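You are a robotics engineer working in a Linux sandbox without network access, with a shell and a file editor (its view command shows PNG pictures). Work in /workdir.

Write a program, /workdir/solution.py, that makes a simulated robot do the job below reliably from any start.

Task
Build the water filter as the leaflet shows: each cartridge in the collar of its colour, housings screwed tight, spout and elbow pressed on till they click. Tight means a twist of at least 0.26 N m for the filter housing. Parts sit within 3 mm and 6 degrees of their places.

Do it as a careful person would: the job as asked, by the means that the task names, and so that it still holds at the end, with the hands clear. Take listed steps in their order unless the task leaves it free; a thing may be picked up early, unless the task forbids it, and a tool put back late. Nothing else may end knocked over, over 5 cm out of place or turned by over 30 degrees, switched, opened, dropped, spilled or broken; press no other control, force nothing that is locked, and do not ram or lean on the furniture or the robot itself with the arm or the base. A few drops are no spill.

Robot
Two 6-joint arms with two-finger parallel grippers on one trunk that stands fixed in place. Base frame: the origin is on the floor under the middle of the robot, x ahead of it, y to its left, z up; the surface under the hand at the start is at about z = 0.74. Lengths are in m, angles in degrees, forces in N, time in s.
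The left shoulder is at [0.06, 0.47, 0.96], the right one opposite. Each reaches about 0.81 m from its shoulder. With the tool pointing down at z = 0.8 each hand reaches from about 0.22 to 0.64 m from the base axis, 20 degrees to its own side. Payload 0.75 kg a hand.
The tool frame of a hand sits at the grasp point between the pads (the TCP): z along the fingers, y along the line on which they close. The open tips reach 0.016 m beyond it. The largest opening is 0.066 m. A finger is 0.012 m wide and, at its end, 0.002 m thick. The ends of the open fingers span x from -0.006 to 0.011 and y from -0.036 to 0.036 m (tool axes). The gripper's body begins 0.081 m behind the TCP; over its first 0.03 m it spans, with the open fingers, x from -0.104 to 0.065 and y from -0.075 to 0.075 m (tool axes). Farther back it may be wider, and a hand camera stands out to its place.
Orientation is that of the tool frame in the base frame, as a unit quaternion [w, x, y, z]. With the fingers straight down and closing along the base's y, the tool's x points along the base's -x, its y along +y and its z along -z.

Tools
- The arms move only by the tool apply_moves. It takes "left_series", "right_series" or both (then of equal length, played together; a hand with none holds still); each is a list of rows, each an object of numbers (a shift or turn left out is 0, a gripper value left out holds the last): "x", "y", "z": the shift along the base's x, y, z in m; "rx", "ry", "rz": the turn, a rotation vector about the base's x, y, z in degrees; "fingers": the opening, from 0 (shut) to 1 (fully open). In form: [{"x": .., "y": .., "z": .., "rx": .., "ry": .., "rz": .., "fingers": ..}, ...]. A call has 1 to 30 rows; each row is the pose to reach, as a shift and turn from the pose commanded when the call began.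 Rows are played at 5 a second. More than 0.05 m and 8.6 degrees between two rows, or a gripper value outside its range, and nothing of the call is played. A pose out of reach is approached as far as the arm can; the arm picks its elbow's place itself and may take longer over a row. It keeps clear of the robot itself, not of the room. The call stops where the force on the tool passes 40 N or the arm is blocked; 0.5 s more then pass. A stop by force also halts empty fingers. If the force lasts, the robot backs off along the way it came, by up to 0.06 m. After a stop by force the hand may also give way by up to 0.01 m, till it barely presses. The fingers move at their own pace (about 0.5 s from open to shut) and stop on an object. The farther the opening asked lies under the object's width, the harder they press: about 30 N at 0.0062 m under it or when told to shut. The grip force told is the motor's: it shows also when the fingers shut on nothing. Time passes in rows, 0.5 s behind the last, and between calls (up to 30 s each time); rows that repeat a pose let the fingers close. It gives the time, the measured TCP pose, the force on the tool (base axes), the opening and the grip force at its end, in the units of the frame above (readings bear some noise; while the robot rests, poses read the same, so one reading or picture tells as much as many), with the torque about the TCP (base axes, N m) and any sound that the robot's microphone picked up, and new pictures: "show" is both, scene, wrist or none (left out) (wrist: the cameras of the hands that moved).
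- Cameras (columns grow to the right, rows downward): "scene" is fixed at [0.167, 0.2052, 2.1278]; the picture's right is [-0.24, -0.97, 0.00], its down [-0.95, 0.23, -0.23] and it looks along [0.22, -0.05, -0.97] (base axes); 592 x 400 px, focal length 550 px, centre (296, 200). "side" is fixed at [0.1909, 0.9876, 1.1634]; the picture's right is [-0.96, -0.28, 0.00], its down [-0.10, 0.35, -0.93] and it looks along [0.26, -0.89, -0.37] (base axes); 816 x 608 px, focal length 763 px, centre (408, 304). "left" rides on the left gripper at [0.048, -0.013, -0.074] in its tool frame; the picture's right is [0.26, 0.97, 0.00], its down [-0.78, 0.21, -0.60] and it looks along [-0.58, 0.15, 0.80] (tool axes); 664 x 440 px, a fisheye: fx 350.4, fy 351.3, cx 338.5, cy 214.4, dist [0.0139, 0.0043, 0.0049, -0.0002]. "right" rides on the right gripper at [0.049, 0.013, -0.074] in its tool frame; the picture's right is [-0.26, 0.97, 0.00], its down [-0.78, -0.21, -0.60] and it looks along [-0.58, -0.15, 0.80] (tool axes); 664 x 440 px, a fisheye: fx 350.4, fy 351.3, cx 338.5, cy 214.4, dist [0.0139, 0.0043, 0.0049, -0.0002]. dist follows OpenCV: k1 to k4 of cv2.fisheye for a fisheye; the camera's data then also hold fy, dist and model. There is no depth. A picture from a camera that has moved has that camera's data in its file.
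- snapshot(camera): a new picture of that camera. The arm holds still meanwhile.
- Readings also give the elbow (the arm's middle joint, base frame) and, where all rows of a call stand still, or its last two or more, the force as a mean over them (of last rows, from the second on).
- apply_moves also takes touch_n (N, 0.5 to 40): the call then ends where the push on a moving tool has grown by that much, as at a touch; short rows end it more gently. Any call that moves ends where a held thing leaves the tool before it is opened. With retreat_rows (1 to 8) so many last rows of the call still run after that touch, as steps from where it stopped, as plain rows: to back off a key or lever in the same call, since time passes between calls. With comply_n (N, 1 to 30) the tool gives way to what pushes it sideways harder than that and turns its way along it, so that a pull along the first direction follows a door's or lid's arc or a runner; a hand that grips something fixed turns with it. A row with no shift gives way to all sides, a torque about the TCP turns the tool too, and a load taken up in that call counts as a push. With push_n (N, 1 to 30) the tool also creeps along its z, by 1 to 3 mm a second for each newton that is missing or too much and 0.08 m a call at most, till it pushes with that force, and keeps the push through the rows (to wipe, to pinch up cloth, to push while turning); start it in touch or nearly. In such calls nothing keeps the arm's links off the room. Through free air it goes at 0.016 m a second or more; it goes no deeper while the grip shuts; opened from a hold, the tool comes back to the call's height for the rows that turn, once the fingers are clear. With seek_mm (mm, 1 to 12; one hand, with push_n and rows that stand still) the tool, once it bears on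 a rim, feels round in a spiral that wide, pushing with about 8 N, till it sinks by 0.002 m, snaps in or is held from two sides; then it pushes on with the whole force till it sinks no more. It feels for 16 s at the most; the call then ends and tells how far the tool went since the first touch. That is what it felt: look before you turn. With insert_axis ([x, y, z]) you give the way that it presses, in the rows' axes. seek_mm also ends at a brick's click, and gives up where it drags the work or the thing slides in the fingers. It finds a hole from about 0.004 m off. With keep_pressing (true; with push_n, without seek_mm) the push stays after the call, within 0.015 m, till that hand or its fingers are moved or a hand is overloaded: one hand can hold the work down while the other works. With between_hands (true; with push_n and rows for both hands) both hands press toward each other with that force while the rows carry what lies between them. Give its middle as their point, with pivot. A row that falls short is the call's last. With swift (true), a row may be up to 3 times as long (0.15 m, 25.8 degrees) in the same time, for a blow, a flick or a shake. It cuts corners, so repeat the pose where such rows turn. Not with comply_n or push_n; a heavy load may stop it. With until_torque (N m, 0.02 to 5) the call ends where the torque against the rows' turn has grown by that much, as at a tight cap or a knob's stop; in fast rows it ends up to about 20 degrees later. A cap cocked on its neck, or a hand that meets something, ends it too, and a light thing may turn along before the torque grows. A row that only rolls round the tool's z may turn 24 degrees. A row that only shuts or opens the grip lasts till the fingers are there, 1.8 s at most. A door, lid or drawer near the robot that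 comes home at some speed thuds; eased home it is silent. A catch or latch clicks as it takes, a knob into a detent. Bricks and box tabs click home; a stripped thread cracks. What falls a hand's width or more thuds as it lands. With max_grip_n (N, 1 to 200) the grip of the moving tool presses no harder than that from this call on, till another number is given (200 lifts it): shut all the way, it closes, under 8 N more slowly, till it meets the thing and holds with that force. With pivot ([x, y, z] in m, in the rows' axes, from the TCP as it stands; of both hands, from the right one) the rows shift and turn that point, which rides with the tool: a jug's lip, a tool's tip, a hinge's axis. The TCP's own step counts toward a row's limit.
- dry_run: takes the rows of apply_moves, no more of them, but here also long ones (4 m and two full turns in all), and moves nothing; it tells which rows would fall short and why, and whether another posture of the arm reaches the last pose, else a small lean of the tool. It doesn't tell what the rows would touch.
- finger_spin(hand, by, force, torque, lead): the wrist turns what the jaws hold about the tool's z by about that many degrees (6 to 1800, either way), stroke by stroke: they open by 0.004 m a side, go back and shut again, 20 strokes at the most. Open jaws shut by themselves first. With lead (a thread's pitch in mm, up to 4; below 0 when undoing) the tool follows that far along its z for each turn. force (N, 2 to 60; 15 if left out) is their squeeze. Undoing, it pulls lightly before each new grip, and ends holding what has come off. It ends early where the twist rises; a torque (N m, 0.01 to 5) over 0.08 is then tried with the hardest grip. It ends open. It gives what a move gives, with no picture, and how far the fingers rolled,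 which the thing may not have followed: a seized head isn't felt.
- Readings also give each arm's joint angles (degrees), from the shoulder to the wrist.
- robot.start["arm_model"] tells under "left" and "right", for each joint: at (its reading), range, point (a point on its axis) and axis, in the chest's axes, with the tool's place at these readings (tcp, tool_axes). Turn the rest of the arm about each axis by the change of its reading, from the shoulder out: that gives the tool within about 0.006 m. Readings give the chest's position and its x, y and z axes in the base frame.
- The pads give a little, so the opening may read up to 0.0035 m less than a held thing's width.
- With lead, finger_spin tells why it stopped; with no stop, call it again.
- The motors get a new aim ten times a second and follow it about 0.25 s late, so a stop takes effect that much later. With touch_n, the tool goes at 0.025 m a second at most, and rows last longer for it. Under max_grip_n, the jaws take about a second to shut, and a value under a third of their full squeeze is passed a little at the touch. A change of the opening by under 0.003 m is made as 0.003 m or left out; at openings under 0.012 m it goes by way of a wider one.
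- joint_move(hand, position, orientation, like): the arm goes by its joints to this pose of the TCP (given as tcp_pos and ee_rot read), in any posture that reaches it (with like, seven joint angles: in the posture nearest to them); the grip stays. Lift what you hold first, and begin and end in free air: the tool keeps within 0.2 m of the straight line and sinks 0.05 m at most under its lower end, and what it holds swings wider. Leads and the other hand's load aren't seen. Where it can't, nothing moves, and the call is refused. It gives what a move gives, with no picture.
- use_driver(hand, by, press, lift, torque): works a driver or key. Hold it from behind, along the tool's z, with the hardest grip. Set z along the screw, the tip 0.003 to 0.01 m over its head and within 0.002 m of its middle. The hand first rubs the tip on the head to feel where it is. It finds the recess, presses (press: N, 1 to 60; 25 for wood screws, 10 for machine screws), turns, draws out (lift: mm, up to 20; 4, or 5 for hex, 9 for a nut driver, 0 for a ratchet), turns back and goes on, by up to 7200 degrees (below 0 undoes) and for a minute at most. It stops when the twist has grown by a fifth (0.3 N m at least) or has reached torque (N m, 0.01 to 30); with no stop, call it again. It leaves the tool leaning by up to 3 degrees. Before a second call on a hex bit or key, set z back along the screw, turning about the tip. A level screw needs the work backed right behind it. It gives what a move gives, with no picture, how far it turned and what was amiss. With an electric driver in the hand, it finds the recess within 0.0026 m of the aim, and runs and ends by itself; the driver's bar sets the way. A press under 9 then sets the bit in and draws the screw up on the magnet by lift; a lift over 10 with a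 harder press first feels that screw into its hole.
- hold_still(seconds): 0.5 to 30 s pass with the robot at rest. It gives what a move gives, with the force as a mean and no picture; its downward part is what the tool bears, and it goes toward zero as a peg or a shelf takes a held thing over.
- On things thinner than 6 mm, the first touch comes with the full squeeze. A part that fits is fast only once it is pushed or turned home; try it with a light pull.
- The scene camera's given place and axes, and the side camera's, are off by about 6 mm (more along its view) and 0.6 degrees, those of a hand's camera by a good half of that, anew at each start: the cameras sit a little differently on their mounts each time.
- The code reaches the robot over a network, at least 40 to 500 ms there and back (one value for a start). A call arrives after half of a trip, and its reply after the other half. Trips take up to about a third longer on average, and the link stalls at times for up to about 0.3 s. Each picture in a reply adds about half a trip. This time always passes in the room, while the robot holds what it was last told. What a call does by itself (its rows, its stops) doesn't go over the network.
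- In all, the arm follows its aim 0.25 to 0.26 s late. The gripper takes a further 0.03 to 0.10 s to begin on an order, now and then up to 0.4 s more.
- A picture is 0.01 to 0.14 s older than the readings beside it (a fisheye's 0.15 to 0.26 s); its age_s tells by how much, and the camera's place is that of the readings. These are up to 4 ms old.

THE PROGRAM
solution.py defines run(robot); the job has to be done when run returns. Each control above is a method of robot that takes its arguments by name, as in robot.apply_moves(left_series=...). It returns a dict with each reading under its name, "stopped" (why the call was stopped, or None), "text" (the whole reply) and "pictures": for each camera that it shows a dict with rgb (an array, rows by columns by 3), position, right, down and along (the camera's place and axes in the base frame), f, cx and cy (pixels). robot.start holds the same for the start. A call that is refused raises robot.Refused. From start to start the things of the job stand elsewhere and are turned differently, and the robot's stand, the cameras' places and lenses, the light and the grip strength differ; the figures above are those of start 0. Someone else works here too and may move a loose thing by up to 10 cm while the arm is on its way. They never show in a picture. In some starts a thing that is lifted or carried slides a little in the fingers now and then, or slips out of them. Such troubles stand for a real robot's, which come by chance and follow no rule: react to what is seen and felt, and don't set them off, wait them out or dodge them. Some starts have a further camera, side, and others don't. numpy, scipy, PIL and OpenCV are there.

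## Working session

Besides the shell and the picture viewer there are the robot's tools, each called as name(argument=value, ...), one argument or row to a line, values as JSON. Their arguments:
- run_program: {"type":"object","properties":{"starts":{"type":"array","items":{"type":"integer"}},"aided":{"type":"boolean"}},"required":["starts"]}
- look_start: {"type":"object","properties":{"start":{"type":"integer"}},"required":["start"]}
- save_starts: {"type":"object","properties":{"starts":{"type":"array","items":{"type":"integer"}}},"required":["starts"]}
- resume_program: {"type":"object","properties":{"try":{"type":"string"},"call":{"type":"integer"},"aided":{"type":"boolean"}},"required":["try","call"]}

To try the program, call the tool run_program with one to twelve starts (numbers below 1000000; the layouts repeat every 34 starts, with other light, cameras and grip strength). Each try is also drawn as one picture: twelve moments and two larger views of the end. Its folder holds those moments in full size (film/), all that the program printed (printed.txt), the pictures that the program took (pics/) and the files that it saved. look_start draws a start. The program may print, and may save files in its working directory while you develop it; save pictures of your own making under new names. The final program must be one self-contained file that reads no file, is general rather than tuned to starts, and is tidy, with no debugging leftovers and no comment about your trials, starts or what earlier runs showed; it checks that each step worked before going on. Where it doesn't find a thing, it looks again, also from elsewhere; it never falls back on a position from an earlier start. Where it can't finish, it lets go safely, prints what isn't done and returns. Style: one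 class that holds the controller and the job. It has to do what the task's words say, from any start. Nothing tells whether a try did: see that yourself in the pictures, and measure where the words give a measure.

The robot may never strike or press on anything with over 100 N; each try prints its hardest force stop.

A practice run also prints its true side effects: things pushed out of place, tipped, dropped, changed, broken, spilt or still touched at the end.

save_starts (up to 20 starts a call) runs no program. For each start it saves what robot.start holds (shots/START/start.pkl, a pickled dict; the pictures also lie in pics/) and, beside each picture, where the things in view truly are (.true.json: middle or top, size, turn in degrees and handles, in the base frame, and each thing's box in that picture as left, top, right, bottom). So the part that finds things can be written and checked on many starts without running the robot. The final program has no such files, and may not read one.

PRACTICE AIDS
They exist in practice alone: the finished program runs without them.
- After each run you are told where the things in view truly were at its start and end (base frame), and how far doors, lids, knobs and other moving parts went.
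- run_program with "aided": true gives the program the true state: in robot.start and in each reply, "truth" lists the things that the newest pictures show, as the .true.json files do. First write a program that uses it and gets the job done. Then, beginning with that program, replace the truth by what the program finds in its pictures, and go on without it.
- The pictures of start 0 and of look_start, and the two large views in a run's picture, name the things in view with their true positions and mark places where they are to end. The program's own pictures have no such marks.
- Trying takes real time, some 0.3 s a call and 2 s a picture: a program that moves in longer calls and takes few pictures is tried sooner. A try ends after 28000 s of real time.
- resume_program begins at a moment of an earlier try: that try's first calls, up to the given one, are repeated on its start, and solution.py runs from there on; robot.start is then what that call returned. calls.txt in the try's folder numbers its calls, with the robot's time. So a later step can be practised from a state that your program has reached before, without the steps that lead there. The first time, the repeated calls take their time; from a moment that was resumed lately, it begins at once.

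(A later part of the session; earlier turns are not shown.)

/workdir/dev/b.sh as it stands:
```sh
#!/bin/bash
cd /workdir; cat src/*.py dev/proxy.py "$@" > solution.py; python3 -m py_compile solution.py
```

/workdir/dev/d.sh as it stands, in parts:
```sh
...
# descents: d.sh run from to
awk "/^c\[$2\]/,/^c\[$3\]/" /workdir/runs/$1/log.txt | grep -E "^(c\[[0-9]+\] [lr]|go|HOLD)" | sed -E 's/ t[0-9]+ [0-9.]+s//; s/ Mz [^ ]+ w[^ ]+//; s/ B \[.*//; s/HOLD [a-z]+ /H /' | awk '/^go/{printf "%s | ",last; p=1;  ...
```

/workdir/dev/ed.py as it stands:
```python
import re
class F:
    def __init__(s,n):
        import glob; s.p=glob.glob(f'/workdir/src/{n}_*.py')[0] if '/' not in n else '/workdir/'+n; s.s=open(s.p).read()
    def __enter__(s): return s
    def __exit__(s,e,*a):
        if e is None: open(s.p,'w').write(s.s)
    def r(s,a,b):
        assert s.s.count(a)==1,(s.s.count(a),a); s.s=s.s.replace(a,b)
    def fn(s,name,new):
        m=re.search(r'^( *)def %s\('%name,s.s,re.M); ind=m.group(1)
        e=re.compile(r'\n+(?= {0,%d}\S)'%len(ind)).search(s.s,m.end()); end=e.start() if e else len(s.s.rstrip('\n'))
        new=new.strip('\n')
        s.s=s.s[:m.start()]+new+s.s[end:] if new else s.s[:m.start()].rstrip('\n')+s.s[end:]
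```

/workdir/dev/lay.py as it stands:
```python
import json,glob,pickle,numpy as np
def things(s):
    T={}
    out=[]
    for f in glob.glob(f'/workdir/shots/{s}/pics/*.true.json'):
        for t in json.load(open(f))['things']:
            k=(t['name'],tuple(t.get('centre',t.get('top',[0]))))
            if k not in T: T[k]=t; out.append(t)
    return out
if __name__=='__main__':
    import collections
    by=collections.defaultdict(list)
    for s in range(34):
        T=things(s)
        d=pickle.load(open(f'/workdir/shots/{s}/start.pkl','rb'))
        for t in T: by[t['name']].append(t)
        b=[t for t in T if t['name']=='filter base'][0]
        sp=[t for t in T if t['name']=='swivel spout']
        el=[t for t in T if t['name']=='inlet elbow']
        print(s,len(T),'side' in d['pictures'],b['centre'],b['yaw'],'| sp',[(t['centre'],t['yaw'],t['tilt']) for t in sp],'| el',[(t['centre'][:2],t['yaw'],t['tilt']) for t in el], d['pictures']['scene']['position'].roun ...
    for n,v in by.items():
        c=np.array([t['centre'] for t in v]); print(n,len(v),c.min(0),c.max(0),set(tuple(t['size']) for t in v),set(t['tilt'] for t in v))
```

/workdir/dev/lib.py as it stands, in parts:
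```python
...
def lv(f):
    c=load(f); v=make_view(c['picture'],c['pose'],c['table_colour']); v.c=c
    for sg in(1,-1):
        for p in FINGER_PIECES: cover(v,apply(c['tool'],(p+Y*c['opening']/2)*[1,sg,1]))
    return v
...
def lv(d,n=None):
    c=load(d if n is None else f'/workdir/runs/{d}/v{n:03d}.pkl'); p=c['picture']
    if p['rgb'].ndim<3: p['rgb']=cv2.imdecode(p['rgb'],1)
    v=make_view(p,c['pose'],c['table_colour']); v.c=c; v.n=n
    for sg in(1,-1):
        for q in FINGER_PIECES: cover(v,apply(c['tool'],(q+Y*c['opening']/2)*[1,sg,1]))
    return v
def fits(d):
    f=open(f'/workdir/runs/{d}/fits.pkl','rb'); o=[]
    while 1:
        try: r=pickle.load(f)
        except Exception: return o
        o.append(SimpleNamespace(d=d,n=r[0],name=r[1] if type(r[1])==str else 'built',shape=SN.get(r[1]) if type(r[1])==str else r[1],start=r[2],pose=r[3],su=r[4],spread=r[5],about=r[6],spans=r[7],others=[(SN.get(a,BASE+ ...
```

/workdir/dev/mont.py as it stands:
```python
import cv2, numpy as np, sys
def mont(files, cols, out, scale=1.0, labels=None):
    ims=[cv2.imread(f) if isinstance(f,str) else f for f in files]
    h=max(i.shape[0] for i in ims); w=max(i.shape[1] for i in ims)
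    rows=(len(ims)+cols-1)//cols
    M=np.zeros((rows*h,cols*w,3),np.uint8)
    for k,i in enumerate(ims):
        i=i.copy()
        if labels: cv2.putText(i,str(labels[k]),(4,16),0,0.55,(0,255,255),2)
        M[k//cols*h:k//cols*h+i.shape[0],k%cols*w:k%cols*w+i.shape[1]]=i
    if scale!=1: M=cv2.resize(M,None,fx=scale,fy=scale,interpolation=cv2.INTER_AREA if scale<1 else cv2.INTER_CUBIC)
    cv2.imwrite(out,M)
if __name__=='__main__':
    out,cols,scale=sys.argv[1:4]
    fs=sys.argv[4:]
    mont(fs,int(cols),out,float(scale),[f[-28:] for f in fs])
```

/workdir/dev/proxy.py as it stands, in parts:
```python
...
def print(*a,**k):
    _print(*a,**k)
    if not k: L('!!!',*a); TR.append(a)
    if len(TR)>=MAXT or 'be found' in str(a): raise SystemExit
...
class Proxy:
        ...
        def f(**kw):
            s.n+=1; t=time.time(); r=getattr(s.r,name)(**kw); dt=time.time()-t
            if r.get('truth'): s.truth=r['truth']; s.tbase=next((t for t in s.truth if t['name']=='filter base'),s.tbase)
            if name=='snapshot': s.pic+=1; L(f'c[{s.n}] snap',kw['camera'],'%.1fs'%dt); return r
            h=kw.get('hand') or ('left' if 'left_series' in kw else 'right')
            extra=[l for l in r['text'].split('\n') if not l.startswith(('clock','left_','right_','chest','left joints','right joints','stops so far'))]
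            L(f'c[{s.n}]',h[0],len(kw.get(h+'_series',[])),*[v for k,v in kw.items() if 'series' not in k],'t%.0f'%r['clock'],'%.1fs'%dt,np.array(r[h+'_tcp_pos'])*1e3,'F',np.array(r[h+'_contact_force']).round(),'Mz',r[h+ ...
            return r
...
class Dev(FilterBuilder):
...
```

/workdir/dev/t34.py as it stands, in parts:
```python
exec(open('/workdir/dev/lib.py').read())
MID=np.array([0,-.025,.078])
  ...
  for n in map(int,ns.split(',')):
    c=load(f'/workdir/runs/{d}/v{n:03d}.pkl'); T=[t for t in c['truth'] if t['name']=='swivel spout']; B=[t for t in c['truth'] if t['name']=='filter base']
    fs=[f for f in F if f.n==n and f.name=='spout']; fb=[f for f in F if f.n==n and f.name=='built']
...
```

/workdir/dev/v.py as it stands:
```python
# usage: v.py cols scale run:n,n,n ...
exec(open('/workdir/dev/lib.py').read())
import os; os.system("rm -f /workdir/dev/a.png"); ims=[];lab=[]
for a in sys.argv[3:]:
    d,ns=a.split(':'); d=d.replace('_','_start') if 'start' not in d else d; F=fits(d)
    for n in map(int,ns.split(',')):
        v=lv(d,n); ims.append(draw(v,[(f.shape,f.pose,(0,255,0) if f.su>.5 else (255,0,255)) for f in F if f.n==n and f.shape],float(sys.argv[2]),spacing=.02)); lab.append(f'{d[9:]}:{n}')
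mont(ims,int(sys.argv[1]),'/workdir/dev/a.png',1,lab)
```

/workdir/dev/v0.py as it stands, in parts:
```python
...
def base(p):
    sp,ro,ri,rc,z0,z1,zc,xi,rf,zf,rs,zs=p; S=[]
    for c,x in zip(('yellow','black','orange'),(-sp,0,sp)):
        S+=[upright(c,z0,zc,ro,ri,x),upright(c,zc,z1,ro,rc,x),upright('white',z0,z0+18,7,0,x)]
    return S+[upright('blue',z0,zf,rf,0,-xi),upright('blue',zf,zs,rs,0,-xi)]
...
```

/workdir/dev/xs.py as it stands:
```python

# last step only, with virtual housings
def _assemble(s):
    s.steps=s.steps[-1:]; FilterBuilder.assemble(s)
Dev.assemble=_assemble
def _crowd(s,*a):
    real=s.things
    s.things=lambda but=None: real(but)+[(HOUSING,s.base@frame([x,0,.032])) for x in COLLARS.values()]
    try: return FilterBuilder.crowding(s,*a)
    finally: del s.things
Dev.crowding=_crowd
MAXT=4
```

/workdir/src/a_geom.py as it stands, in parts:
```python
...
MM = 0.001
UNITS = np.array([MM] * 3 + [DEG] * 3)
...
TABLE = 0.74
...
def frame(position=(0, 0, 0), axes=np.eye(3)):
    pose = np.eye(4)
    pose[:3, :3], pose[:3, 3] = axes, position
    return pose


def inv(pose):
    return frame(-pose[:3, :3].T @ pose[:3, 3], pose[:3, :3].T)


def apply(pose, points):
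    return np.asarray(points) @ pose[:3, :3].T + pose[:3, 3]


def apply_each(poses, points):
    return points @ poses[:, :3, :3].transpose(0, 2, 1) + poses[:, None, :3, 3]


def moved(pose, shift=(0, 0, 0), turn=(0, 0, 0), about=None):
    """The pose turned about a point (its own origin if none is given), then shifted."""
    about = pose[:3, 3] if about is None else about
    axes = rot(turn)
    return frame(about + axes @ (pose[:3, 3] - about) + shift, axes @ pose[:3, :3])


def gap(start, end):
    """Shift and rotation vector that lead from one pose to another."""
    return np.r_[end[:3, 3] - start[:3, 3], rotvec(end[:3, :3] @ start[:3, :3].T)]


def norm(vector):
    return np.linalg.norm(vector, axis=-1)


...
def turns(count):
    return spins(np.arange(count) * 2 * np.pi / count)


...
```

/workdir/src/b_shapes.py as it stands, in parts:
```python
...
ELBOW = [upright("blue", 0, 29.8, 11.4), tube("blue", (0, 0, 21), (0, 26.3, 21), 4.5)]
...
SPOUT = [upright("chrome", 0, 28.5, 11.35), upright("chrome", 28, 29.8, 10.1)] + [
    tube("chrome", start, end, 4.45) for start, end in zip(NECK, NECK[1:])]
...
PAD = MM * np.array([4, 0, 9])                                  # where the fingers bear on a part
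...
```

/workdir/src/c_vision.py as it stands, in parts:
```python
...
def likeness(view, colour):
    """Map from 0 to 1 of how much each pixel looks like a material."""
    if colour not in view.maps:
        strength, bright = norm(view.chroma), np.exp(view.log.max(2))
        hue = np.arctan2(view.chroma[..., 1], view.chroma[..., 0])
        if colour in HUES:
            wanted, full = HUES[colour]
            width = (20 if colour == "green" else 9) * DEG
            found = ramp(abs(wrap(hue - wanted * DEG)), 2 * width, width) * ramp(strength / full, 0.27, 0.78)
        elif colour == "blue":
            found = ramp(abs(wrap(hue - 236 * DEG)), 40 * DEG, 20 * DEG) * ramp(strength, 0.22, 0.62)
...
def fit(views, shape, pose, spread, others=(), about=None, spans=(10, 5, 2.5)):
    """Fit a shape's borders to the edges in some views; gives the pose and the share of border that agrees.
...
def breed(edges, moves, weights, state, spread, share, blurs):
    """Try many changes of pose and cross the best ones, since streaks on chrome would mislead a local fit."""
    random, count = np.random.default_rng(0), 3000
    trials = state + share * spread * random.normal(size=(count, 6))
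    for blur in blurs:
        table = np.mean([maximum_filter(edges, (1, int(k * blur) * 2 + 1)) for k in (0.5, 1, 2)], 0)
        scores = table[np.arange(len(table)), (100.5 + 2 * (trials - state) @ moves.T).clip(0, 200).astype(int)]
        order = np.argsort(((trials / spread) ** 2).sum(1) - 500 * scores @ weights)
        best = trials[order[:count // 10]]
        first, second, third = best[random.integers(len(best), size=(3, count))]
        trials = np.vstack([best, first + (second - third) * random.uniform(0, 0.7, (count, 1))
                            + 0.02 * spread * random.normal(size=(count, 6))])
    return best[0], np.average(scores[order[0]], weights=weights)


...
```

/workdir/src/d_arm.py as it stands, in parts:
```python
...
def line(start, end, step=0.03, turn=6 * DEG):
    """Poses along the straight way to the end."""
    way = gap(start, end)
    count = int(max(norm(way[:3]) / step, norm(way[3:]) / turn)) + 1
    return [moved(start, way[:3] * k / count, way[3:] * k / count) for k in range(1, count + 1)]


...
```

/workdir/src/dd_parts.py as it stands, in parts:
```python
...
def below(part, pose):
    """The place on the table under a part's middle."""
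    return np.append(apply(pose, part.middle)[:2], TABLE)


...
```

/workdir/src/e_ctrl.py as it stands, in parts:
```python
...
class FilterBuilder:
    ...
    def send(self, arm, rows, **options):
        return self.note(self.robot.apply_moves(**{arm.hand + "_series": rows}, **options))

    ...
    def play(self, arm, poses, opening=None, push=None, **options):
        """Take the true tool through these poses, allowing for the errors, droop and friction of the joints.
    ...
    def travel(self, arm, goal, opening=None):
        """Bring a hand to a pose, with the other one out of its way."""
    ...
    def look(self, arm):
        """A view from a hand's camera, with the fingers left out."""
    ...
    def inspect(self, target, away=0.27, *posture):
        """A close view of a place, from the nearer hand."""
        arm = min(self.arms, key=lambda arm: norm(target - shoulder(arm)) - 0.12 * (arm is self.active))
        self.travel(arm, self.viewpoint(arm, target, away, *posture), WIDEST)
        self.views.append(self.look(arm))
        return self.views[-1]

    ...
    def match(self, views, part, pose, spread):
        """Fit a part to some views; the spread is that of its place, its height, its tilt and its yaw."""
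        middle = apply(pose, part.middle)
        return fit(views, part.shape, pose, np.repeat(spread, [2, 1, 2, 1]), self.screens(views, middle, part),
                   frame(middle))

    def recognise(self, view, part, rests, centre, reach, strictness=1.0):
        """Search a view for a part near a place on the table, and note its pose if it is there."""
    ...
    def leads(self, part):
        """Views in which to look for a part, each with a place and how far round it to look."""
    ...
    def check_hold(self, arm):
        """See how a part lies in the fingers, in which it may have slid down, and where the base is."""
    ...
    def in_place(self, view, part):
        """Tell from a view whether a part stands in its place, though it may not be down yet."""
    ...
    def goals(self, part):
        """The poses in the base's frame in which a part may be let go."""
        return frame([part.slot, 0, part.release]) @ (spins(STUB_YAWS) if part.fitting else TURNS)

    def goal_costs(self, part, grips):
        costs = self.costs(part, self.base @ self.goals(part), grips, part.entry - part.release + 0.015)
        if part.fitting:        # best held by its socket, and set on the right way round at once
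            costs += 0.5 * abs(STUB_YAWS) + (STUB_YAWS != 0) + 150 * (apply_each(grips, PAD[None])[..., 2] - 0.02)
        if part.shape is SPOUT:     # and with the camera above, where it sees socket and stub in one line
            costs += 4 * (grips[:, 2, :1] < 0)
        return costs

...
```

View /workdir/dev/a.png

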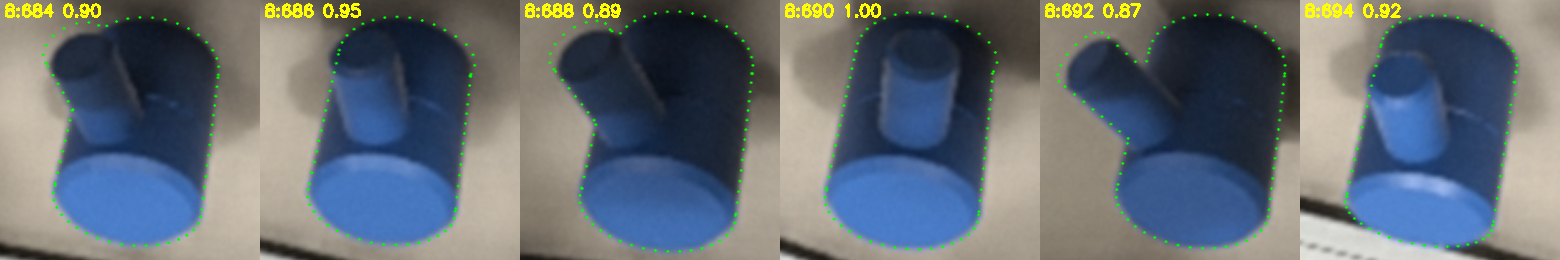

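```bash
cd /workdir; awk '/^c\[57[0-9]\]/,/^c\[682\]/' runs/032_start8/log.txt | grep -vE '^(F |S |STATE)' | sed -E 's/ t[0-9]+ [0-9.]+s//; s/ B \[.*//' | cut -c1-150
```

```text
c[570] r 5 [416.5 12.9 805.1] F [-4. -8. 4.] Mz 0.08 w21.8/33
c[571] r 3 [416.2 12.9 796.7] F [-4. -7. 3.] Mz 0.07 w21.8/33
c[572] r 17 [417.1 13.8 795.9] F [-15. -19. 12.] Mz -0.11 w21.8/33
c[573] r 2 [417.6 14.1 795.5] F [-14. -18. 18.] Mz -0.07 w21.8/33
c[574] r 2 [417.6 14.1 795.4] F [-7. -7. 19.] Mz -0.14 w21.8/33
c[575] r 2 [417.9 14.2 795.5] F [-10. -13. 23.] Mz 0.01 w21.8/34
c[576] r 2 [418. 14.1 795.2] F [-4. -6. 27.] Mz -0.03 w21.8/33
c[577] r 2 [417.6 13.7 793.5] F [-8. -11. 28.] Mz -0.19 w21.8/34 ** heard: snap
c[578] r 3 [417.1 13.5 793.9] F [0. 0. -10.] Mz 0.08 w21.8/32
c[579] r 1 200 [419.2 14.6 800.2] F [-1. 0. -5.] Mz 0.04 w34.0/0
c[580] r 5 [383.1 -12.6 818.8] F [4. 7. -7.] Mz 0.18 w34.0/0
c[581] r 26 [355.7 -48.4 937.7] F [-0. 1. 4.] Mz -0.05 w66.0/0
c[582] snap right 2.0s
MOUNT spout True [0.4 -0. -2.7 -0.3 -0.2 132.9] true [22.8 8.7] foot 30 yaw 114 tilt 0 err [-4.7 8. -2.6]
TAKE spout right slot 0.143 tilt 45 z122 [53. 40. -9. -32. 18. 40.]
c[583] r 9 [422. -47.9 934.3] F [0. 2. 4.] Mz -0.05 w66.0/0
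c[584] snap right 1.8s
c[585] r 1 200 [421.8 -49.3 931.9] F [-2. -3. 2.] Mz 0.07 w34.0/0
c[586] r 5 [448. -24.5 897.5] F [-6. -8. 0.] Mz -0.08 w34.0/0 ** heard: pop
c[587] r 1 [448.6 -23.8 897.7] F [-6. -8. 2.] Mz -0.03 w34.0/0
c[588] r 1 [449. -24. 897.7] F [-6. -7. 1.] Mz -0.05 w34.0/0
c[589] r 1 [450.8 -24.8 897.9] F [-7. -6. 1.] Mz -0.09 w34.0/0
go 4 [0.9 -0. 0.6 0.1 -0. 0. ]
c[590] r 1 200 [452.1 -26.2 897.1] F [-6. -9. 2.] Mz 0.16 w8.8/33
TOOK w8.8 true [20.4 16.6] foot 30 yaw 122 tilt 4 err [-2.3 0.1 -3.6]
c[591] r 21 [381.7 -22. 892.3] F [-7. -19. 0.] Mz 0.11 w8.8/34
c[592] r 2 [380.7 -22. 892.4] F [1. 2. 2.] Mz 0.03 w8.8/33
c[593] r 2 [380.3 -22.3 891.9] F [1. -0. 6.] Mz 0.01 w8.8/33
c[594] r 2 [380.3 -22.6 891.4] F [3. 8. 11.] Mz -0.18 w8.8/33
c[595] r 2 [379.1 -23.3 890.2] F [-3. -6. 12.] Mz -0.01 w8.8/33
c[596] r 2 [379. -22.9 889.8] F [-7. -14. 15.] Mz 0.21 w8.8/33
c[597] r 2 [378.8 -22.7 889.6] F [-7. -15. 19.] Mz 0.23 w8.8/33
c[598] r 2 [378.8 -22.7 889.4] F [-3. -0. 24.] Mz -0.23 w8.8/33
c[599] r 3 [380.5 -19. 896. ] F [-3. -8. -5.] Mz -0.06 w8.8/33
c[600] r 1 200 [381.8 -18.1 897.4] F [-0. -3. -4.] Mz -0.1 w33.7/0
c[601] r 5 [353.9 2.1 931.8] F [-6. -19. -1.] Mz -0.01 w33.7/0
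c[602] r 19 [353.1 -52.1 932.2] F [1. 2. 4.] Mz 0.08 w65.6/0
c[603] snap right 1.8s
MOUNT spout True [-0.2 0.1 -2.4 -0.4 2.2 56.4] true [24. -15.3] foot 29 yaw 55 tilt 3 err [-1.5 3.7 -3.7]
TAKE spout right slot 0.143 tilt 47 z122 [39. 64. -52. 45. 92. -109.]
c[604] r 21 [421.7 -47.3 932.1] F [6. 4. 2.] Mz -0.02 w65.6/0
c[605] snap right 1.7s
c[606] r 1 200 [421.5 -48. 930.8] F [-12. -6. -1.] Mz -0.06 w33.7/0
c[607] r 5 [395.9 -24.2 901.7] F [16. 12. -3.] Mz 0.04 w33.7/0
c[608] r 1 [394.4 -24.5 900.1] F [7. 6. -3.] Mz -0.1 w33.7/0
go 2 [0. -0.4 -0.8 -0.1 0. 0.1]
c[609] r 1 200 [394. -25. 900.8] F [6. 4. -0.] Mz -0.02 w8.8/33
TOOK w8.8 true [23. -14.3] foot 30 yaw 56 tilt 2 err [-0.5 2.8 -3.7]
c[610] r 10 [366.9 21.3 902.5] F [7. 7. -4.] Mz 0.15 w8.8/33
c[611] r 2 [363. 22.8 896.6] F [-6. -6. 6.] Mz -0.06 w8.8/33
c[612] r 2 [362.6 22.7 896.4] F [2. 3. 3.] Mz 0.06 w8.8/33
c[613] r 2 [361.7 21.7 895.7] F [-3. -1. 5.] Mz 0.01 w8.8/33
c[614] r 2 [360.1 21.9 894.6] F [-3. -1. 9.] Mz -0.02 w8.8/33
c[615] r 2 [359.6 22.1 894.1] F [-0. 0. 14.] Mz 0.02 w8.8/33
c[616] r 2 [359.4 22.3 893.7] F [0. 1. 17.] Mz 0.03 w8.8/33
c[617] r 2 [358.7 21.2 892.2] F [1. 2. 20.] Mz -0.02 w8.8/33
c[618] r 3 [364.7 22.5 901.9] F [0. 1. -7.] Mz 0.02 w8.8/33
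c[619] r 1 200 [366.1 23.7 905. ] F [1. 3. -5.] Mz 0.07 w33.7/0
c[620] r 5 [360.5 -11.7 938.7] F [8. 8. -4.] Mz -0.03 w33.7/0
c[621] r 14 [355.3 -52.2 933.8] F [1. -1. 4.] Mz -0.01 w65.6/0
c[622] snap right 1.6s
MOUNT spout True [-0. 0.7 2. 4.8 1.6 -6.5] true [-2.2 -30.7] foot 28 yaw -1 tilt 3 err [1.2 0.4 -0.3]
TAKE spout left slot 0.143 tilt 43 z122 [-45. 34. 1. -56. 39. 97.]
c[623] r 30 [330.2 -664.2 1066.8] F [7. -4. 2.] Mz 0.0 w65.6/0
c[624] r 5 [256.1 -698.5 1081.8] F [6. -4. 2.] Mz -0.07 w65.6/0
c[625] l 30 [355.4 72.8 933.3] F [1. -1. 4.] Mz -0.05 w66.0/0
c[626] snap left 1.7s
c[627] l 1 200 [355.3 73.6 931.7] F [-3. 2. 1.] Mz 0.01 w34.0/0
c[628] l 5 [348.8 43. 896.3] F [-5. 7. 2.] Mz -0.09 w34.0/0
c[629] l 1 [347.9 40.2 894.8] F [-5. 6. 1.] Mz -0.09 w34.0/0
c[630] l 1 [348. 40. 894.9] F [-5. 6. 2.] Mz -0.12 w34.0/0
c[631] l 1 [348. 39.8 895. ] F [-5. 6. 1.] Mz -0.13 w34.0/0
c[632] l 3 [347.7 41.3 893.5] F [-6. 6. 0.] Mz -0.02 w34.0/0
c[633] l 1 [349.4 40. 894.9] F [-5. 7. 1.] Mz 0.05 w34.0/0
c[634] l 1 [349.5 39.8 895. ] F [-5. 6. 0.] Mz 0.02 w34.0/0
c[635] l 1 [349.6 39.7 895. ] F [-2. 4. 0.] Mz -0.07 w34.0/0
c[636] l 3 [346.6 41.6 892.6] F [-4. 5. 1.] Mz -0.1 w34.0/0
c[637] l 1 [348.3 40.3 894.6] F [-3. 5. 0.] Mz 0.06 w34.0/0
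go 10 [0.2 -0.9 -0.6 0. 0. -0. ]
c[638] l 1 200 [351.6 40.7 895.6] F [-1. 1. 1.] Mz 0.1 w8.8/34
TOOK w8.8 true [-1.2 -31.6] foot 28 yaw -1 tilt 4 err [0.1 1.4 -0.3]
c[639] l 3 [356.8 37.7 899.5] F [-5. 4. -0.] Mz -0.03 w8.8/33
c[640] l 2 [356.1 37.9 897.1] F [-3. 3. 7.] Mz 0.12 w8.8/33
c[641] l 2 [353.9 38.5 895.6] F [3. -3. 3.] Mz 0.0 w8.8/33
c[642] l 2 [353.5 38.9 895.4] F [-3. 0. 6.] Mz 0.09 w8.8/33
c[643] l 2 [353.3 38.4 895.3] F [0. -1. 9.] Mz -0.09 w8.8/33
c[644] l 2 [351.7 37.3 894.2] F [-2. -1. 14.] Mz 0.05 w8.8/32
c[645] l 2 [351.2 37.3 894.1] F [-4. 2. 16.] Mz -0.01 w8.8/33
c[646] l 2 [350.9 36.9 893.6] F [-1. -3. 22.] Mz 0.0 w8.8/33
c[647] l 3 [356.5 37.1 898.7] F [0. -0. -6.] Mz 0.0 w8.8/33
c[648] l 1 200 [357.2 36.4 901.8] F [-1. -0. -3.] Mz 0.04 w33.7/0
c[649] l 5 [356.8 73.2 933.6] F [7. -6. -3.] Mz 0.06 w33.7/0
c[650] l 17 [341.5 96.6 939.5] F [1. -0. 3.] Mz -0.04 w65.6/0
c[651] snap left 1.6s
MOUNT spout True [0. 0.6 -1.3 -0.9 2.3 -42. ] true [0.8 -30.5] foot 28 yaw 5 tilt 3 err [-13.9 12.8 -0.7]
TAKE spout left slot 0.143 tilt 43 z122 [-37. 50. -29. -43. 81. 109.]
c[652] l 20 [402.6 83.6 931.5] F [1. -1. 3.] Mz -0.02 w65.6/0
c[653] snap left 1.8s
c[654] l 1 200 [401.7 83.9 930.1] F [-1. 1. 3.] Mz 0.0 w33.7/0
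c[655] l 5 [379.1 63.1 899.5] F [2. -0. 3.] Mz -0.06 w33.7/0
c[656] l 1 [377.5 63.9 895.2] F [-2. 2. 2.] Mz 0.11 w33.7/0
c[657] l 1 [376.8 64.4 893.5] F [-5. 4. 1.] Mz 0.1 w33.7/0
c[658] l 1 [377.6 63. 893.2] F [-2. 2. 1.] Mz 0.0 w33.7/0
c[659] l 3 [377.1 64.3 892.2] F [6. -4. 0.] Mz -0.02 w33.7/0
c[660] l 1 [377. 64.3 892.2] F [-2. 2. 1.] Mz -0.02 w33.7/0
c[661] l 1 [377.1 63.2 893. ] F [-0. 1. 1.] Mz -0.06 w33.7/0
c[662] l 1 [377.2 63.2 893. ] F [-6. 5. 1.] Mz 0.07 w33.7/0
c[663] l 3 [379.6 64.7 895.9] F [5. -3. 0.] Mz -0.01 w33.7/0
go 9 [0.7 0.4 -0. 0.1 -0.1 0.1]
c[664] l 1 200 [379.1 64.5 896.1] F [2. -1. 0.] Mz 0.01 w0.0/26
c[665] l 1 200 [378.9 64.9 896.4] F [-2. 4. 0.] Mz 0.01 w34.0/0
c[666] l 5 [407.3 88.3 937.3] F [0. -1. -6.] Mz 0.05 w34.0/0
!!! Trying again: the fingers didn't close on the spout.
c[667] l 17 [339.9 90.5 1008.6] F [6. -7. 1.] Mz -0.08 w66.0/0
c[668] snap left 1.6s
MOUNT spout True [-1.1 -2.2 2.9 2.8 -1. 6.4] true [0.8 -30.5] foot 28 yaw 5 tilt 3 err [-0.3 -0. 1.6]
FOUND spout [406.5 30. 772.5] [-0.1 0. 1. ] true [0.8 -30.5] foot 28 yaw 5 tilt 3 err [-0.3 -0. 1.6]
TAKE spout left slot 0.143 tilt 46 z122 [-48. 31. 6. -65. 28. 93.]
c[669] l 15 [344.1 71.1 936.2] F [0. -0. 3.] Mz -0.06 w66.0/0
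c[670] snap left 1.6s
c[671] l 1 200 [342.9 72. 934.5] F [-2. 3. 1.] Mz 0.06 w34.0/0
c[672] l 5 [347. 36.5 900.5] F [-4. 5. 2.] Mz -0.08 w34.0/0
c[673] l 1 [347.6 34.5 899.3] F [-5. 5. 3.] Mz 0.04 w34.0/0
go 2 [0.7 -0.6 0.3 0.2 0.2 -0. ]
c[674] l 1 200 [349.2 34.7 899.5] F [-3. 4. 2.] Mz -0.06 w8.5/33
TOOK w8.5 true [2.3 -27.9] foot 28 yaw 6 tilt 4 err [-1.8 -2.6 1.6]
c[675] l 3 [356.3 36.2 901.5] F [-7. 6. 1.] Mz 0.1 w8.5/33
c[676] l 2 [354.2 36.6 899.5] F [-0. -0. 12.] Mz 0.1 w8.5/33
c[677] l 2 [357.8 37.5 899.8] F [-7. 9. 14.] Mz 0.07 w8.5/33 ** heard: snap
c[678] l 2 [357.4 37.9 900. ] F [9. -9. -4.] Mz -0.07 w8.8/33
c[679] l 1 200 [355.9 38.2 900.1] F [5. -4. -3.] Mz 0.11 w33.7/0
c[680] l 5 [358.5 74.1 934.7] F [6. -6. -3.] Mz 0.07 w33.7/0
c[681] l 17 [341.2 96. 938.3] F [1. -1. 4.] Mz -0.02 w65.6/0
c[682] snap left 1.9s
```

```bash
cd /workdir/dev; cp -r ../src ../old/src_1515; python3 - <<'E'
from ed import F
with F('e') as f:
    f.r('''    def overview(self):''','''    def look_down(self, part):
        """A view from above, from which the way that a fitting points can be told."""
        return self.inspect(apply(part.pose, part.middle).clip(max=TABLE + 0.1), 0.2 + part.middle[2] / 2, 150, 0, 15)

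    def overview(self):''')
    f.r('''            self.recognise(view, part, turns(24 if part.fitting else 1) @ moved(part.pose, -spot), spot, 0.012, 0.8)''',
        '''            self.recognise(view, part, [moved(part.pose, -spot)], spot, 0.012, 0.8)''')
    f.fn('find','''
    def find(self, part):
        """Look for a part where it was last, where the overhead view suggests, and then all over the bench."""
        if part.pose is not None:
            part.rests, self.scene, self.views = part.any_rests, None, []
            middle = apply(part.pose, part.middle).clip(max=TABLE + 0.1)
            if self.in_place(self.look_down(part) if part.fitting else self.inspect(middle), part):
                return
        for view, centre, reach in self.leads(part):
            if self.recognise(view, part, part.rests, centre, reach):
                centre = below(part, part.pose)
                if part.shape is SPOUT:
                    views = [view] + [self.inspect(centre, 0.25, side * 85, side * 10, 15) for side in (1, -1)]
                    part.pose, support = self.match(views, part, part.pose, (5, 4, 7, 3))
                    part.lost = support < 0.5
                if part.shape is ELBOW:
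                    part.lost = not self.recognise(self.look_down(part), part, part.rests, centre, 0.02)
                if not part.lost:
                    return
        raise RuntimeError(f"a {part.name} can't be found")
''')
    f.r('''        view = self.inspect(apply(self.base, [part.slot, 0, 0.09]), 0.23, 0, 0, 30) if part.shape is SPOUT else self.look(arm)
        if not self.in_place(view, part):''','''        if not self.in_place(self.look_down(part) if part.fitting else self.look(arm), part):''')
    f.r('''+ 150 * (apply_each''','''+ 400 * (apply_each''')
    f.r('''        part.pose, part.early_moves = pose, 0''','''        part.pose, part.early_moves, part.lost = pose, 0, part.shape is SPOUT''')
    f.r('''        grips = grips[grips[:, 2, 2] < -0.55]
        costs = self.costs(part, poses, grips)
''','''        pads = apply_each(grips, PAD[None])[:, 0]
        on_axis = (grips[:, 2, 2] < -0.55) & (norm(pads[:, :2]) < MM)
        grips = grips[on_axis]
        costs = self.costs(part, poses, grips) + 25 * pads[on_axis, 2:]
''')
E
cat > t43.py <<'E'
exec(open('/workdir/dev/lib.py').read())
import inspect
src=open('/workdir/src/c_vision.py').read()
MID=np.array([0,-.0245,.078])
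cases=[('032_start11',[640,644,650,665,680,696]),('032_start11',[889,904,919,934]),('032_start8',None)]
for W in (500,100,30,10):
  exec(src.replace('500 * scores','%d * scores'%W)); print('W',W)
  for d,ns in cases:
    F=[f for f in fits(d) if f.name=='spout' and len(f.spans)==4]
    ns=ns or [f.n for f in F][:6]; hold=None; out=[]
    for n in ns:
        v=lv(d,n); f=[f for f in F if f.n==n][0]; T=v.c['tool']
        if hold is None: hold=inv(f.start)@T
        A=T@frame(PAD); P,su=fit([v],SPOUT,T@inv(hold),f.spread,about=A)
        t=[t for t in v.c['truth'] if t['name']=='swivel spout'][0]
        out.append('%s %.2f'%((gap(np.eye(4),inv(A)@P@inv(T@inv(hold))@A)/UNITS).round(1),su))
    print(' ',d,*out,sep='\n     ')
E
python3 t43.py | sed -E 's/ +/ /g' | paste -sd' ' | sed 's/W /\nW /g; s/ 032/\n 032/g'
```

```text
W 500   
 032_start11  [ 0.6 -0.6 -1.4 -1.4 3.5 1.2] 0.87  [ 0.6 0.1 0.2 2.9 -0.4 -0. ] 0.76  [-1. 0.4 2.2 1.4 -0.6 1. ] 0.77  [-3.4 0.2 3.5 2.8 2.4 -1.4] 0.84  [-3. 0.2 3. 3.8 2.3 -2.3] 0.80  [-4. 1.2 6.3 1.3 -2.6 0.5] 0.74   
 032_start11  [-1.2 -0. 2.1 -0.5 0. 0.2] 0.97  [ 4.5 0.6 -0. -5.2 6. 1. ] 0.96  [ 0.6 1. 3.9 -6.2 7.1 1.5] 0.94  [-0.4 0.3 2. 0.8 -0.3 -1.1] 0.96   
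 032_start8  [-0.4 0.4 -0.8 -0.7 -1.3 0.5] 0.86  [-0.6 0.5 -0.7 -0.2 -5.7 0.3] 0.87  [ 0.4 0.6 -1.6 3.4 -9.8 -1.9] 0.90  [ -1.9 -1. 5. -5.6 -19.7 -0.9] 0.83  [ -1.9 -1.3 5.6 -8.6 -24.3 -0.7] 0.84  [ 0.3 0.6 -1.2 -0.2 -10.5 0.5] 0.90 
W 100   
 032_start11  [ 0.4 -0.7 -1.5 0.5 3.5 -0.4] 0.87  [ 0.4 0.1 0.7 2. -0.7 0.9] 0.75  [ 0.8 -0.6 -2. 0.3 3.3 -0.4] 0.88  [-2.7 0.3 2.4 0.8 2. 0.1] 0.87  [-1.3 -0.7 -0.8 -3.4 5.6 1.6] 0.84  [-3.2 0.6 3.6 0.8 1.6 0.3] 0.80   
 032_start11  [ 0.3 0.2 0.9 -0.8 0.3 0. ] 0.98  [ 4.8 0.6 -0.6 -2.8 6.3 -1.6] 0.96  [ 4.3 0.4 2. -1.1 4.6 0.1] 0.92  [ 0.7 0.3 1.2 -0.8 -0.3 0.1] 0.98   
 032_start8  [-0.3 0.4 -1. 0.5 -1.2 -0.3] 0.86  [-0.5 0.5 -0.8 0.9 -5.5 -0.4] 0.87  [ -1.5 -0.9 3.9 -3.6 -18.5 -1.1] 0.81  [ -1.6 -0.9 4. -3.6 -18.5 -1.2] 0.81  [ -1.5 -1.1 4.9 -3.7 -23.7 -2.8] 0.84  [ 0.2 0.6 -1.2 1. -10.5 -0.3] 0.90 
W 30   
 032_start11  [ 0.7 0. -0.3 1.3 0.1 0.9] 0.69  [ 0.5 0.1 0.4 2. -0.2 0.7] 0.74  [-0.8 0.5 2.1 2.3 -0.3 0.1] 0.78  [-3. 0.3 2.7 0.3 2.4 0.3] 0.81  [-1.7 -0.2 1.3 1.2 2. 0.2] 0.81  [-2.9 0.4 3. 1. 2.1 -0.1] 0.82   
 032_start11  [ 0.3 -0. 0.6 -0.2 0.1 -0.2] 0.98  [ 3.4 0.4 0.9 -2.8 6. -0.8] 0.97  [ 3.3 0.5 0.8 -2.9 6.7 -0.8] 0.94  [ 1.1 0.2 0.7 0.3 -0.4 -0.5] 0.97   
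 032_start8  [-0.4 0.4 -0.7 -0. -1.2 0.1] 0.86  [-0.5 0.5 -0.7 0. -5.5 0.2] 0.87  [ 0.3 0.5 -1.4 0.3 -9.3 0.2] 0.89  [-0. 0.4 -0.8 -0.1 -9.1 0.5] 0.90  [ 0.4 0.4 -1.4 0.1 -10.8 0.5] 0.91  [ 0.3 0.6 -1.3 -0.2 -10.2 0.5] 0.89 
W 10   
 032_start11  [ 0.5 0.1 0.2 1.3 -0.1 0.9] 0.69  [ 0.6 0.1 0.1 1.9 -0.2 0.5] 0.76  [-0. -0.1 0.6 0.6 -0. -0.2] 0.75  [-0.7 0. 0.3 0.9 1.7 0.4] 0.76  [-1. -0.1 0.6 1. 1.8 0.4] 0.77  [-0.6 -0. 0.3 1.4 1.4 0.4] 0.72   
 032_start11  [ 0.8 -0.1 0.3 -0.1 -0.2 -0. ] 1.00  [ 0.8 -0.2 0.3 -0.7 0.4 0.1] 0.93  [ 0.8 -0.1 0.3 0.1 0.2 -0. ] 0.92  [ 1.4 0.1 0.3 0. -0.6 -0.2] 0.95   
 032_start8  [-0.4 0.4 -0.6 -0.4 -1.2 0.3] 0.86  [-0.5 0.4 -0.6 -0.2 -5.6 0.4] 0.87  [-0.1 0.4 -0.8 0.8 -9. 0. ] 0.89  [ 0. 0.4 -0.9 0.2 -9.1 0.3] 0.89  [ 0.1 0.5 -1. 0.8 -10.5 -0.1] 0.90  [ 0.1 0.5 -0.9 0.3 -10.4 0.2] 0.90
```

```bash
cd /workdir/dev; sed -i 's/500 \* scores/30 * scores/' ../src/c_vision.py; cat > t44.py <<'E'
exec(open('/workdir/dev/lib.py').read())
import os
src=open('/workdir/src/c_vision.py').read()
MID=np.array([0,-.0245,.078])
for d in sorted(os.listdir('/workdir/runs')):
  if not os.path.exists(f'/workdir/runs/{d}/fits.pkl'): continue
  F=[f for f in fits(d) if f.name=='spout' and len(f.spans)==3 and abs(f.start[2,2])<.5]
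  G={}
  for f in F: G.setdefault(f.start.tobytes(),[]).append(f)
  for g in G.values():
    try: V=[lv(d,f.n) for f in g]
    except Exception: continue
    f=g[0]; t=[t for v in V for t in v.c['truth'] if t['name']=='swivel spout']
    if not t: print(d,f.n,'not in view'); continue
    e0=(apply(f.start,MID)-t[0]['centre'])/MM
    if norm(e0)>30: continue
    out=[]
    for W in (500,30):
        exec(src.replace('30 * scores','%d * scores'%W))
        P,su=fit(V,SPOUT,f.start,f.spread,f.others,f.about); out.append('%s %.2f'%(((apply(P,MID)-t[0]['centre'])/MM).round(),su))
    print(d,[f.n for f in g],e0.round(),*out)
E
python3 t44.py | sed -E 's/ +/ /g'
```

```text
019_start1 [47] [ 4. 0. -1.] [ 5. 1. -8.] 0.80 [ 4. -0. -6.] 0.80
019_start3 [33] [-2. -2. 2.] [ 5. -0. -6.] 0.68 [ 2. -2. -1.] 0.65
021_start1 [47] [ 7. 0. -1.] [ 4. -1. -4.] 0.76 [ 3. -1. -2.] 0.73
021_start1 [47, 49, 51] [ 8. 0. -4.] [ 1. -2. 1.] 0.67 [ 1. -1. 2.] 0.67
021_start1 [47, 49, 51] [ 4. -2. 4.] [ 1. -1. 2.] 0.67 [ 1. -1. 3.] 0.67
021_start2 [34] [ 2. 1. -1.] [ 2. 1. -4.] 0.81 [ 1. 0. -2.] 0.80
021_start2 [34, 48, 50] [ 2. 2. -4.] [-2. -2. 2.] 0.73 [-1. -2. 2.] 0.73
021_start2 [34, 48, 50] [-2. -2. 4.] [-2. -2. 3.] 0.72 [-1. -2. 2.] 0.73
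021_start3 [33] [ 2. -3. 2.] [ 4. -2. -3.] 0.68 [ 0. -2. 2.] 0.72
021_start3 [33, 49, 51] [ 4. -2. -1.] [ 3. -2. -2.] 0.69 [ 3. -3. -2.] 0.69
021_start3 [33, 49, 51] [-2. -5. 7.] [ 3. -3. -2.] 0.69 [ 4. -2. -2.] 0.70
022_start1 [47] [ 7. 0. -1.] [ 4. -1. -5.] 0.78 [ 2. -2. -1.] 0.73
022_start1 [47, 49, 51] [ 7. 1. -4.] [ 0. -2. 2.] 0.66 [ 1. -2. 2.] 0.66
022_start1 [47, 49, 51] [ 3. -2. 4.] [ 0. -1. 2.] 0.66 [ 0. -2. 2.] 0.66
022_start1 [408] [-0. -2. 4.] [ 1. -1. 1.] 0.80 [ 1. -1. 2.] 0.79
022_start1 [421] [-5. 5. 2.] [-0. -1. -1.] 0.90 [-1. 1. 2.] 0.85
022_start1 [421] [ 17. -17. 2.] [ 5. -10. -3.] 0.73 [ 11. -19. 2.] 0.52
022_start1 [423] [ 1. -3. 2.] [ 6. -3. -3.] 0.68 [ 5. -3. -1.] 0.66
022_start1 [423, 425, 427] [ 4. -2. -1.] [ 2. -3. -0.] 0.58 [ 2. -3. 0.] 0.58
022_start1 [423, 425, 427] [-1. -4. 8.] [ 3. -2. 1.] 0.56 [ 2. -3. 0.] 0.57
022_start1 [430] [ 3. -5. -2.] [ 2. -5. -4.] 0.90 [ 1. -2. -1.] 0.88
022_start2 [34] [ 4. 3. -1.] [ 3. 3. -6.] 0.83 [ 1. 1. -2.] 0.81
022_start2 [34, 48, 50] [ 4. 3. -4.] [-1. -2. 2.] 0.70 [-2. -1. 3.] 0.70
022_start2 [34, 48, 50] [-0. -1. 4.] [-1. -1. 3.] 0.71 [-1. -1. 3.] 0.70
022_start2 [566] [-3. -1. 2.] [-0. -1. -2.] 0.76 [-1. -1. 0.] 0.77
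022_start3 [33] [ 2. -3. 2.] [ 2. -2. -1.] 0.66 [ 0. -3. 2.] 0.71
022_start3 [33, 49, 51] [ 4. -2. -1.] [ 3. -2. -2.] 0.70 [ 4. -1. -5.] 0.68
022_start3 [33, 49, 51] [-2. -5. 7.] [ 4. -1. -5.] 0.70 [ 4. -2. -2.] 0.69
022_start3 [207] [2. 6. 6.] [ 4. 3. -1.] 0.67 [2. 7. 5.] 0.69
022_start3 [455] [6. 7. 6.] [ 5. -1. 1.] 0.92 [5. 2. 2.] 0.89
029_start4 [29] [ 1. 4. -1.] [ 4. 2. -4.] 0.78 [ 2. 1. -2.] 0.80
029_start4 [29, 43, 45] [ 3. 4. -4.] [ 2. 0. -2.] 0.70 [ 3. -0. -2.] 0.69
029_start4 [29, 43, 45] [-3. 0. 4.] [ 2. 0. -2.] 0.70 [ 3. 0. -2.] 0.69
029_start4 [49] [-1. 4. 1.] [-4. 4. 1.] 0.95 [-3. 4. 1.] 0.94
029_start5 [47] [0. 0. 2.] [ 2. 0. -2.] 0.94 [ 2. 1. -0.] 0.90
029_start5 [47, 49, 51] [ 2. 0. -1.] [0. 2. 1.] 0.83 [0. 2. 1.] 0.83
029_start5 [47, 49, 51] [-2. 4. 7.] [0. 2. 1.] 0.82 [0. 2. 2.] 0.83
029_start5 [56] [-2. 3. 4.] [-0. 2. 0.] 0.78 [-0. 2. 1.] 0.74
029_start6 [45] [ 2. -1. 2.] [ 7. -1. -1.] 0.74 [ 6. -0. -0.] 0.72
029_start6 [45, 47, 49] [ 3. -1. -1.] [ 7. 0. -1.] 0.66 [ 7. 0. -0.] 0.65
029_start6 [45, 47, 49] [-1. -3. 7.] [ 7. -0. -1.] 0.65 [6. 0. 0.] 0.63
030_start4 [29] [ 1. 4. -1.] [ 2. 1. -3.] 0.83 [ 1. 1. -1.] 0.81
030_start4 [29, 47, 49] [ 3. 4. -4.] [ 0. 0. -0.] 0.63 [ 1. 0. -0.] 0.64
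030_start4 [29, 47, 49] [-3. 0. 4.] [ 1. 1. -1.] 0.62 [-0. 0. -0.] 0.65
030_start4 [51] [ 0. 9. -5.] [ 1. 1. -0.] 0.88 [1. 1. 0.] 0.89
030_start4 [175] [ 2. 2. -3.] [-0. -1. -7.] 0.71 [-0. -1. -7.] 0.70
030_start6 [45] [2. 1. 2.] [ 7. -0. -2.] 0.79 [ 6. -0. -0.] 0.76
030_start6 [45, 47, 49] [ 4. 0. -1.] [ 6. 0. -1.] 0.68 [ 7. -0. -2.] 0.68
030_start6 [45, 47, 49] [-1. -1. 7.] [ 7. -0. -1.] 0.67 [ 6. -0. -0.] 0.67
030_start7 [10] [-10. 1. 2.] [-2. 1. -6.] 0.66 [-11. 1. 0.] 0.56
030_start7 [49] [-8. 1. 2.] [-3. 1. -3.] 0.65 [-5. 1. 1.] 0.63
030_start7 [49, 51, 53] [-7. -0. -1.] [-4. 1. 0.] 0.66 [-4. 1. 0.] 0.66
030_start7 [49, 51, 53] [-10. 1. 7.] [-5. 1. -0.] 0.67 [-4. 2. 0.] 0.67
032_start11 [8] [-6. 7. -7.] [-16. 19. -6.] 0.65 [-10. 7. -8.] 0.46
032_start11 [8, 45, 47] [-7. 5. -8.] [-7. 3. 1.] 0.66 [-7. 3. 0.] 0.66
032_start11 [49] [-6. 2. 1.] [-6. 2. -2.] 0.93 [-5. 2. -1.] 0.92
032_start11 [624] [-3. 5. -0.] [-8. 4. -1.] 0.73 [-7. 4. -0.] 0.72
032_start11 [734] [-6. -4. -0.] [-7. 4. -2.] 0.81 [-7. 1. -1.] 0.81
032_start11 [873] [-6. 3. -0.] [-4. 3. -6.] 0.86 [-6. 1. -0.] 0.80
032_start11 [873, 875, 877] [-4. 3. -7.] [-7. 1. 1.] 0.75 [-7. 1. 1.] 0.76
032_start11 [882] [-7. 1. 1.] [-7. 3. -1.] 0.88 [-7. 2. -1.] 0.88
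032_start11 [1019] [-11. 12. -0.] [-5. -3. -6.] 0.62 [-6. 2. -1.] 0.64
032_start7 [10] [-4. 0. -0.] [-1. 0. -5.] 0.67 [-4. 1. -2.] 0.66
032_start7 [10, 47, 49] [-4. 1. -2.] [-5. 1. 0.] 0.68 [-5. 1. 1.] 0.67
032_start8 [46] [-4. 2. -0.] [-3. 4. -4.] 0.66 [-5. 4. -0.] 0.63
032_start8 [46, 48, 50] [-4. 4. -3.] [-3. 2. -1.] 0.64 [-2. 2. -1.] 0.64
032_start8 [403] [-2. 2. -1.] [-4. -2. 3.] 0.85 [-3. -1. -1.] 0.82
032_start8 [485] [-6. -3. -0.] [-3. -0. -1.] 0.73 [-3. -1. -1.] 0.74
033_start8 [32] [-4. 0. -0.] [-3. 3. -3.] 0.67 [-4. 2. -1.] 0.64
033_start8 [32, 34, 36] [-3. 3. -3.] [-2. 1. -1.] 0.66 [-2. 1. -1.] 0.64
033_start8 [38] [-2. 1. -1.] [-2. 1. -1.] 0.00 [-2. 1. -1.] 0.00
033_start8 [40] [-4. 1. -0.] [ 0. 2. -7.] 0.70 [-3. 2. -2.] 0.67
033_start8 [40, 42, 44] [ 0. 2. -7.] [-1. 1. -2.] 0.64 [-1. 1. -1.] 0.63
033_start8 [47] [-1. 1. -2.] [-1. 1. -2.] 0.00 [-1. 1. -2.] 0.00
033_start8 [49] [-3. -1. -0.] [ 2. 2. -9.] 0.72 [-3. 1. 0.] 0.69
033_start8 [49, 51, 53] [ 2. 2. -9.] [-2. 1. -0.] 0.63 [-1. 1. -1.] 0.62
033_start8 [55] [-2. 1. -0.] [-1. 1. -4.] 0.72 [-1. 2. -0.] 0.72
033_start8 [73] [-3. 1. -0.] [-2. 2. -2.] 0.69 [-3. 2. -1.] 0.66
033_start8 [73, 75, 77] [-2. 2. -2.] [-2. 1. -0.] 0.64 [-3. 1. -1.] 0.64
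033_start8 [79] [-2. 1. -0.] [-3. 1. -1.] 0.70 [-3. 1. 0.] 0.65
033_start8 [91] [-13. -9. -9.] [-13. -8. -9.] 0.69 [-12. -7. -8.] 0.72
```

```bash
cd /workdir; python3 dev/v.py 2 1 033_8:38,55; grep -E '^TAKE' runs/033_start8/log.txt
```

```text
TAKE spout right slot 0.143 tilt 45 z21 [31. 65. -27. 65. 27. -89.]
TAKE spout right slot 0.143 tilt 45 z21 [31. 66. -27. 65. 27. -88.]
TAKE spout right slot 0.143 tilt 5 z120 [37. 60. -28. 5. 57. -32.]
TAKE spout right slot 0.143 tilt 3 z139 [33. 62. -33. 3. 59. -3.]
TAKE spout right slot 0.143 tilt 45 z21 [38. 67. -30. 57. 18. -71.]
```

View /workdir/dev/a.png

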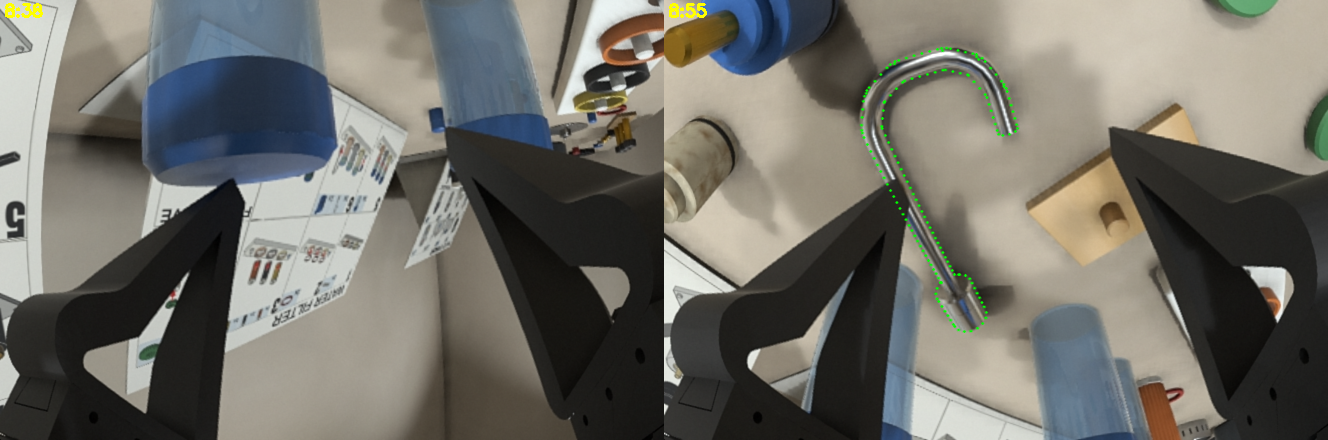

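```bash
cd /workdir; cat > dev/x4.py <<'E'

def _ins(s,arm):
    part=arm.load; c=s.goal_costs(part,arm.hold[None])[int(arm is s.arms[1]),0]; s.goal=s.goals(part)[c.argmin()]
    s.travel(arm,moved(s.base@s.goal,.035*Z)@arm.hold); s.check_hold(arm); s.play(arm,line(arm.pose,moved(s.base@s.goal,.03*Z)@arm.hold)); s.check_hold(arm); s.send(arm,[{}]); raise SystemExit
Dev.insert=_ins
E
dev/b.sh dev/xs.py dev/x4.py
```

```text
(no output)
```

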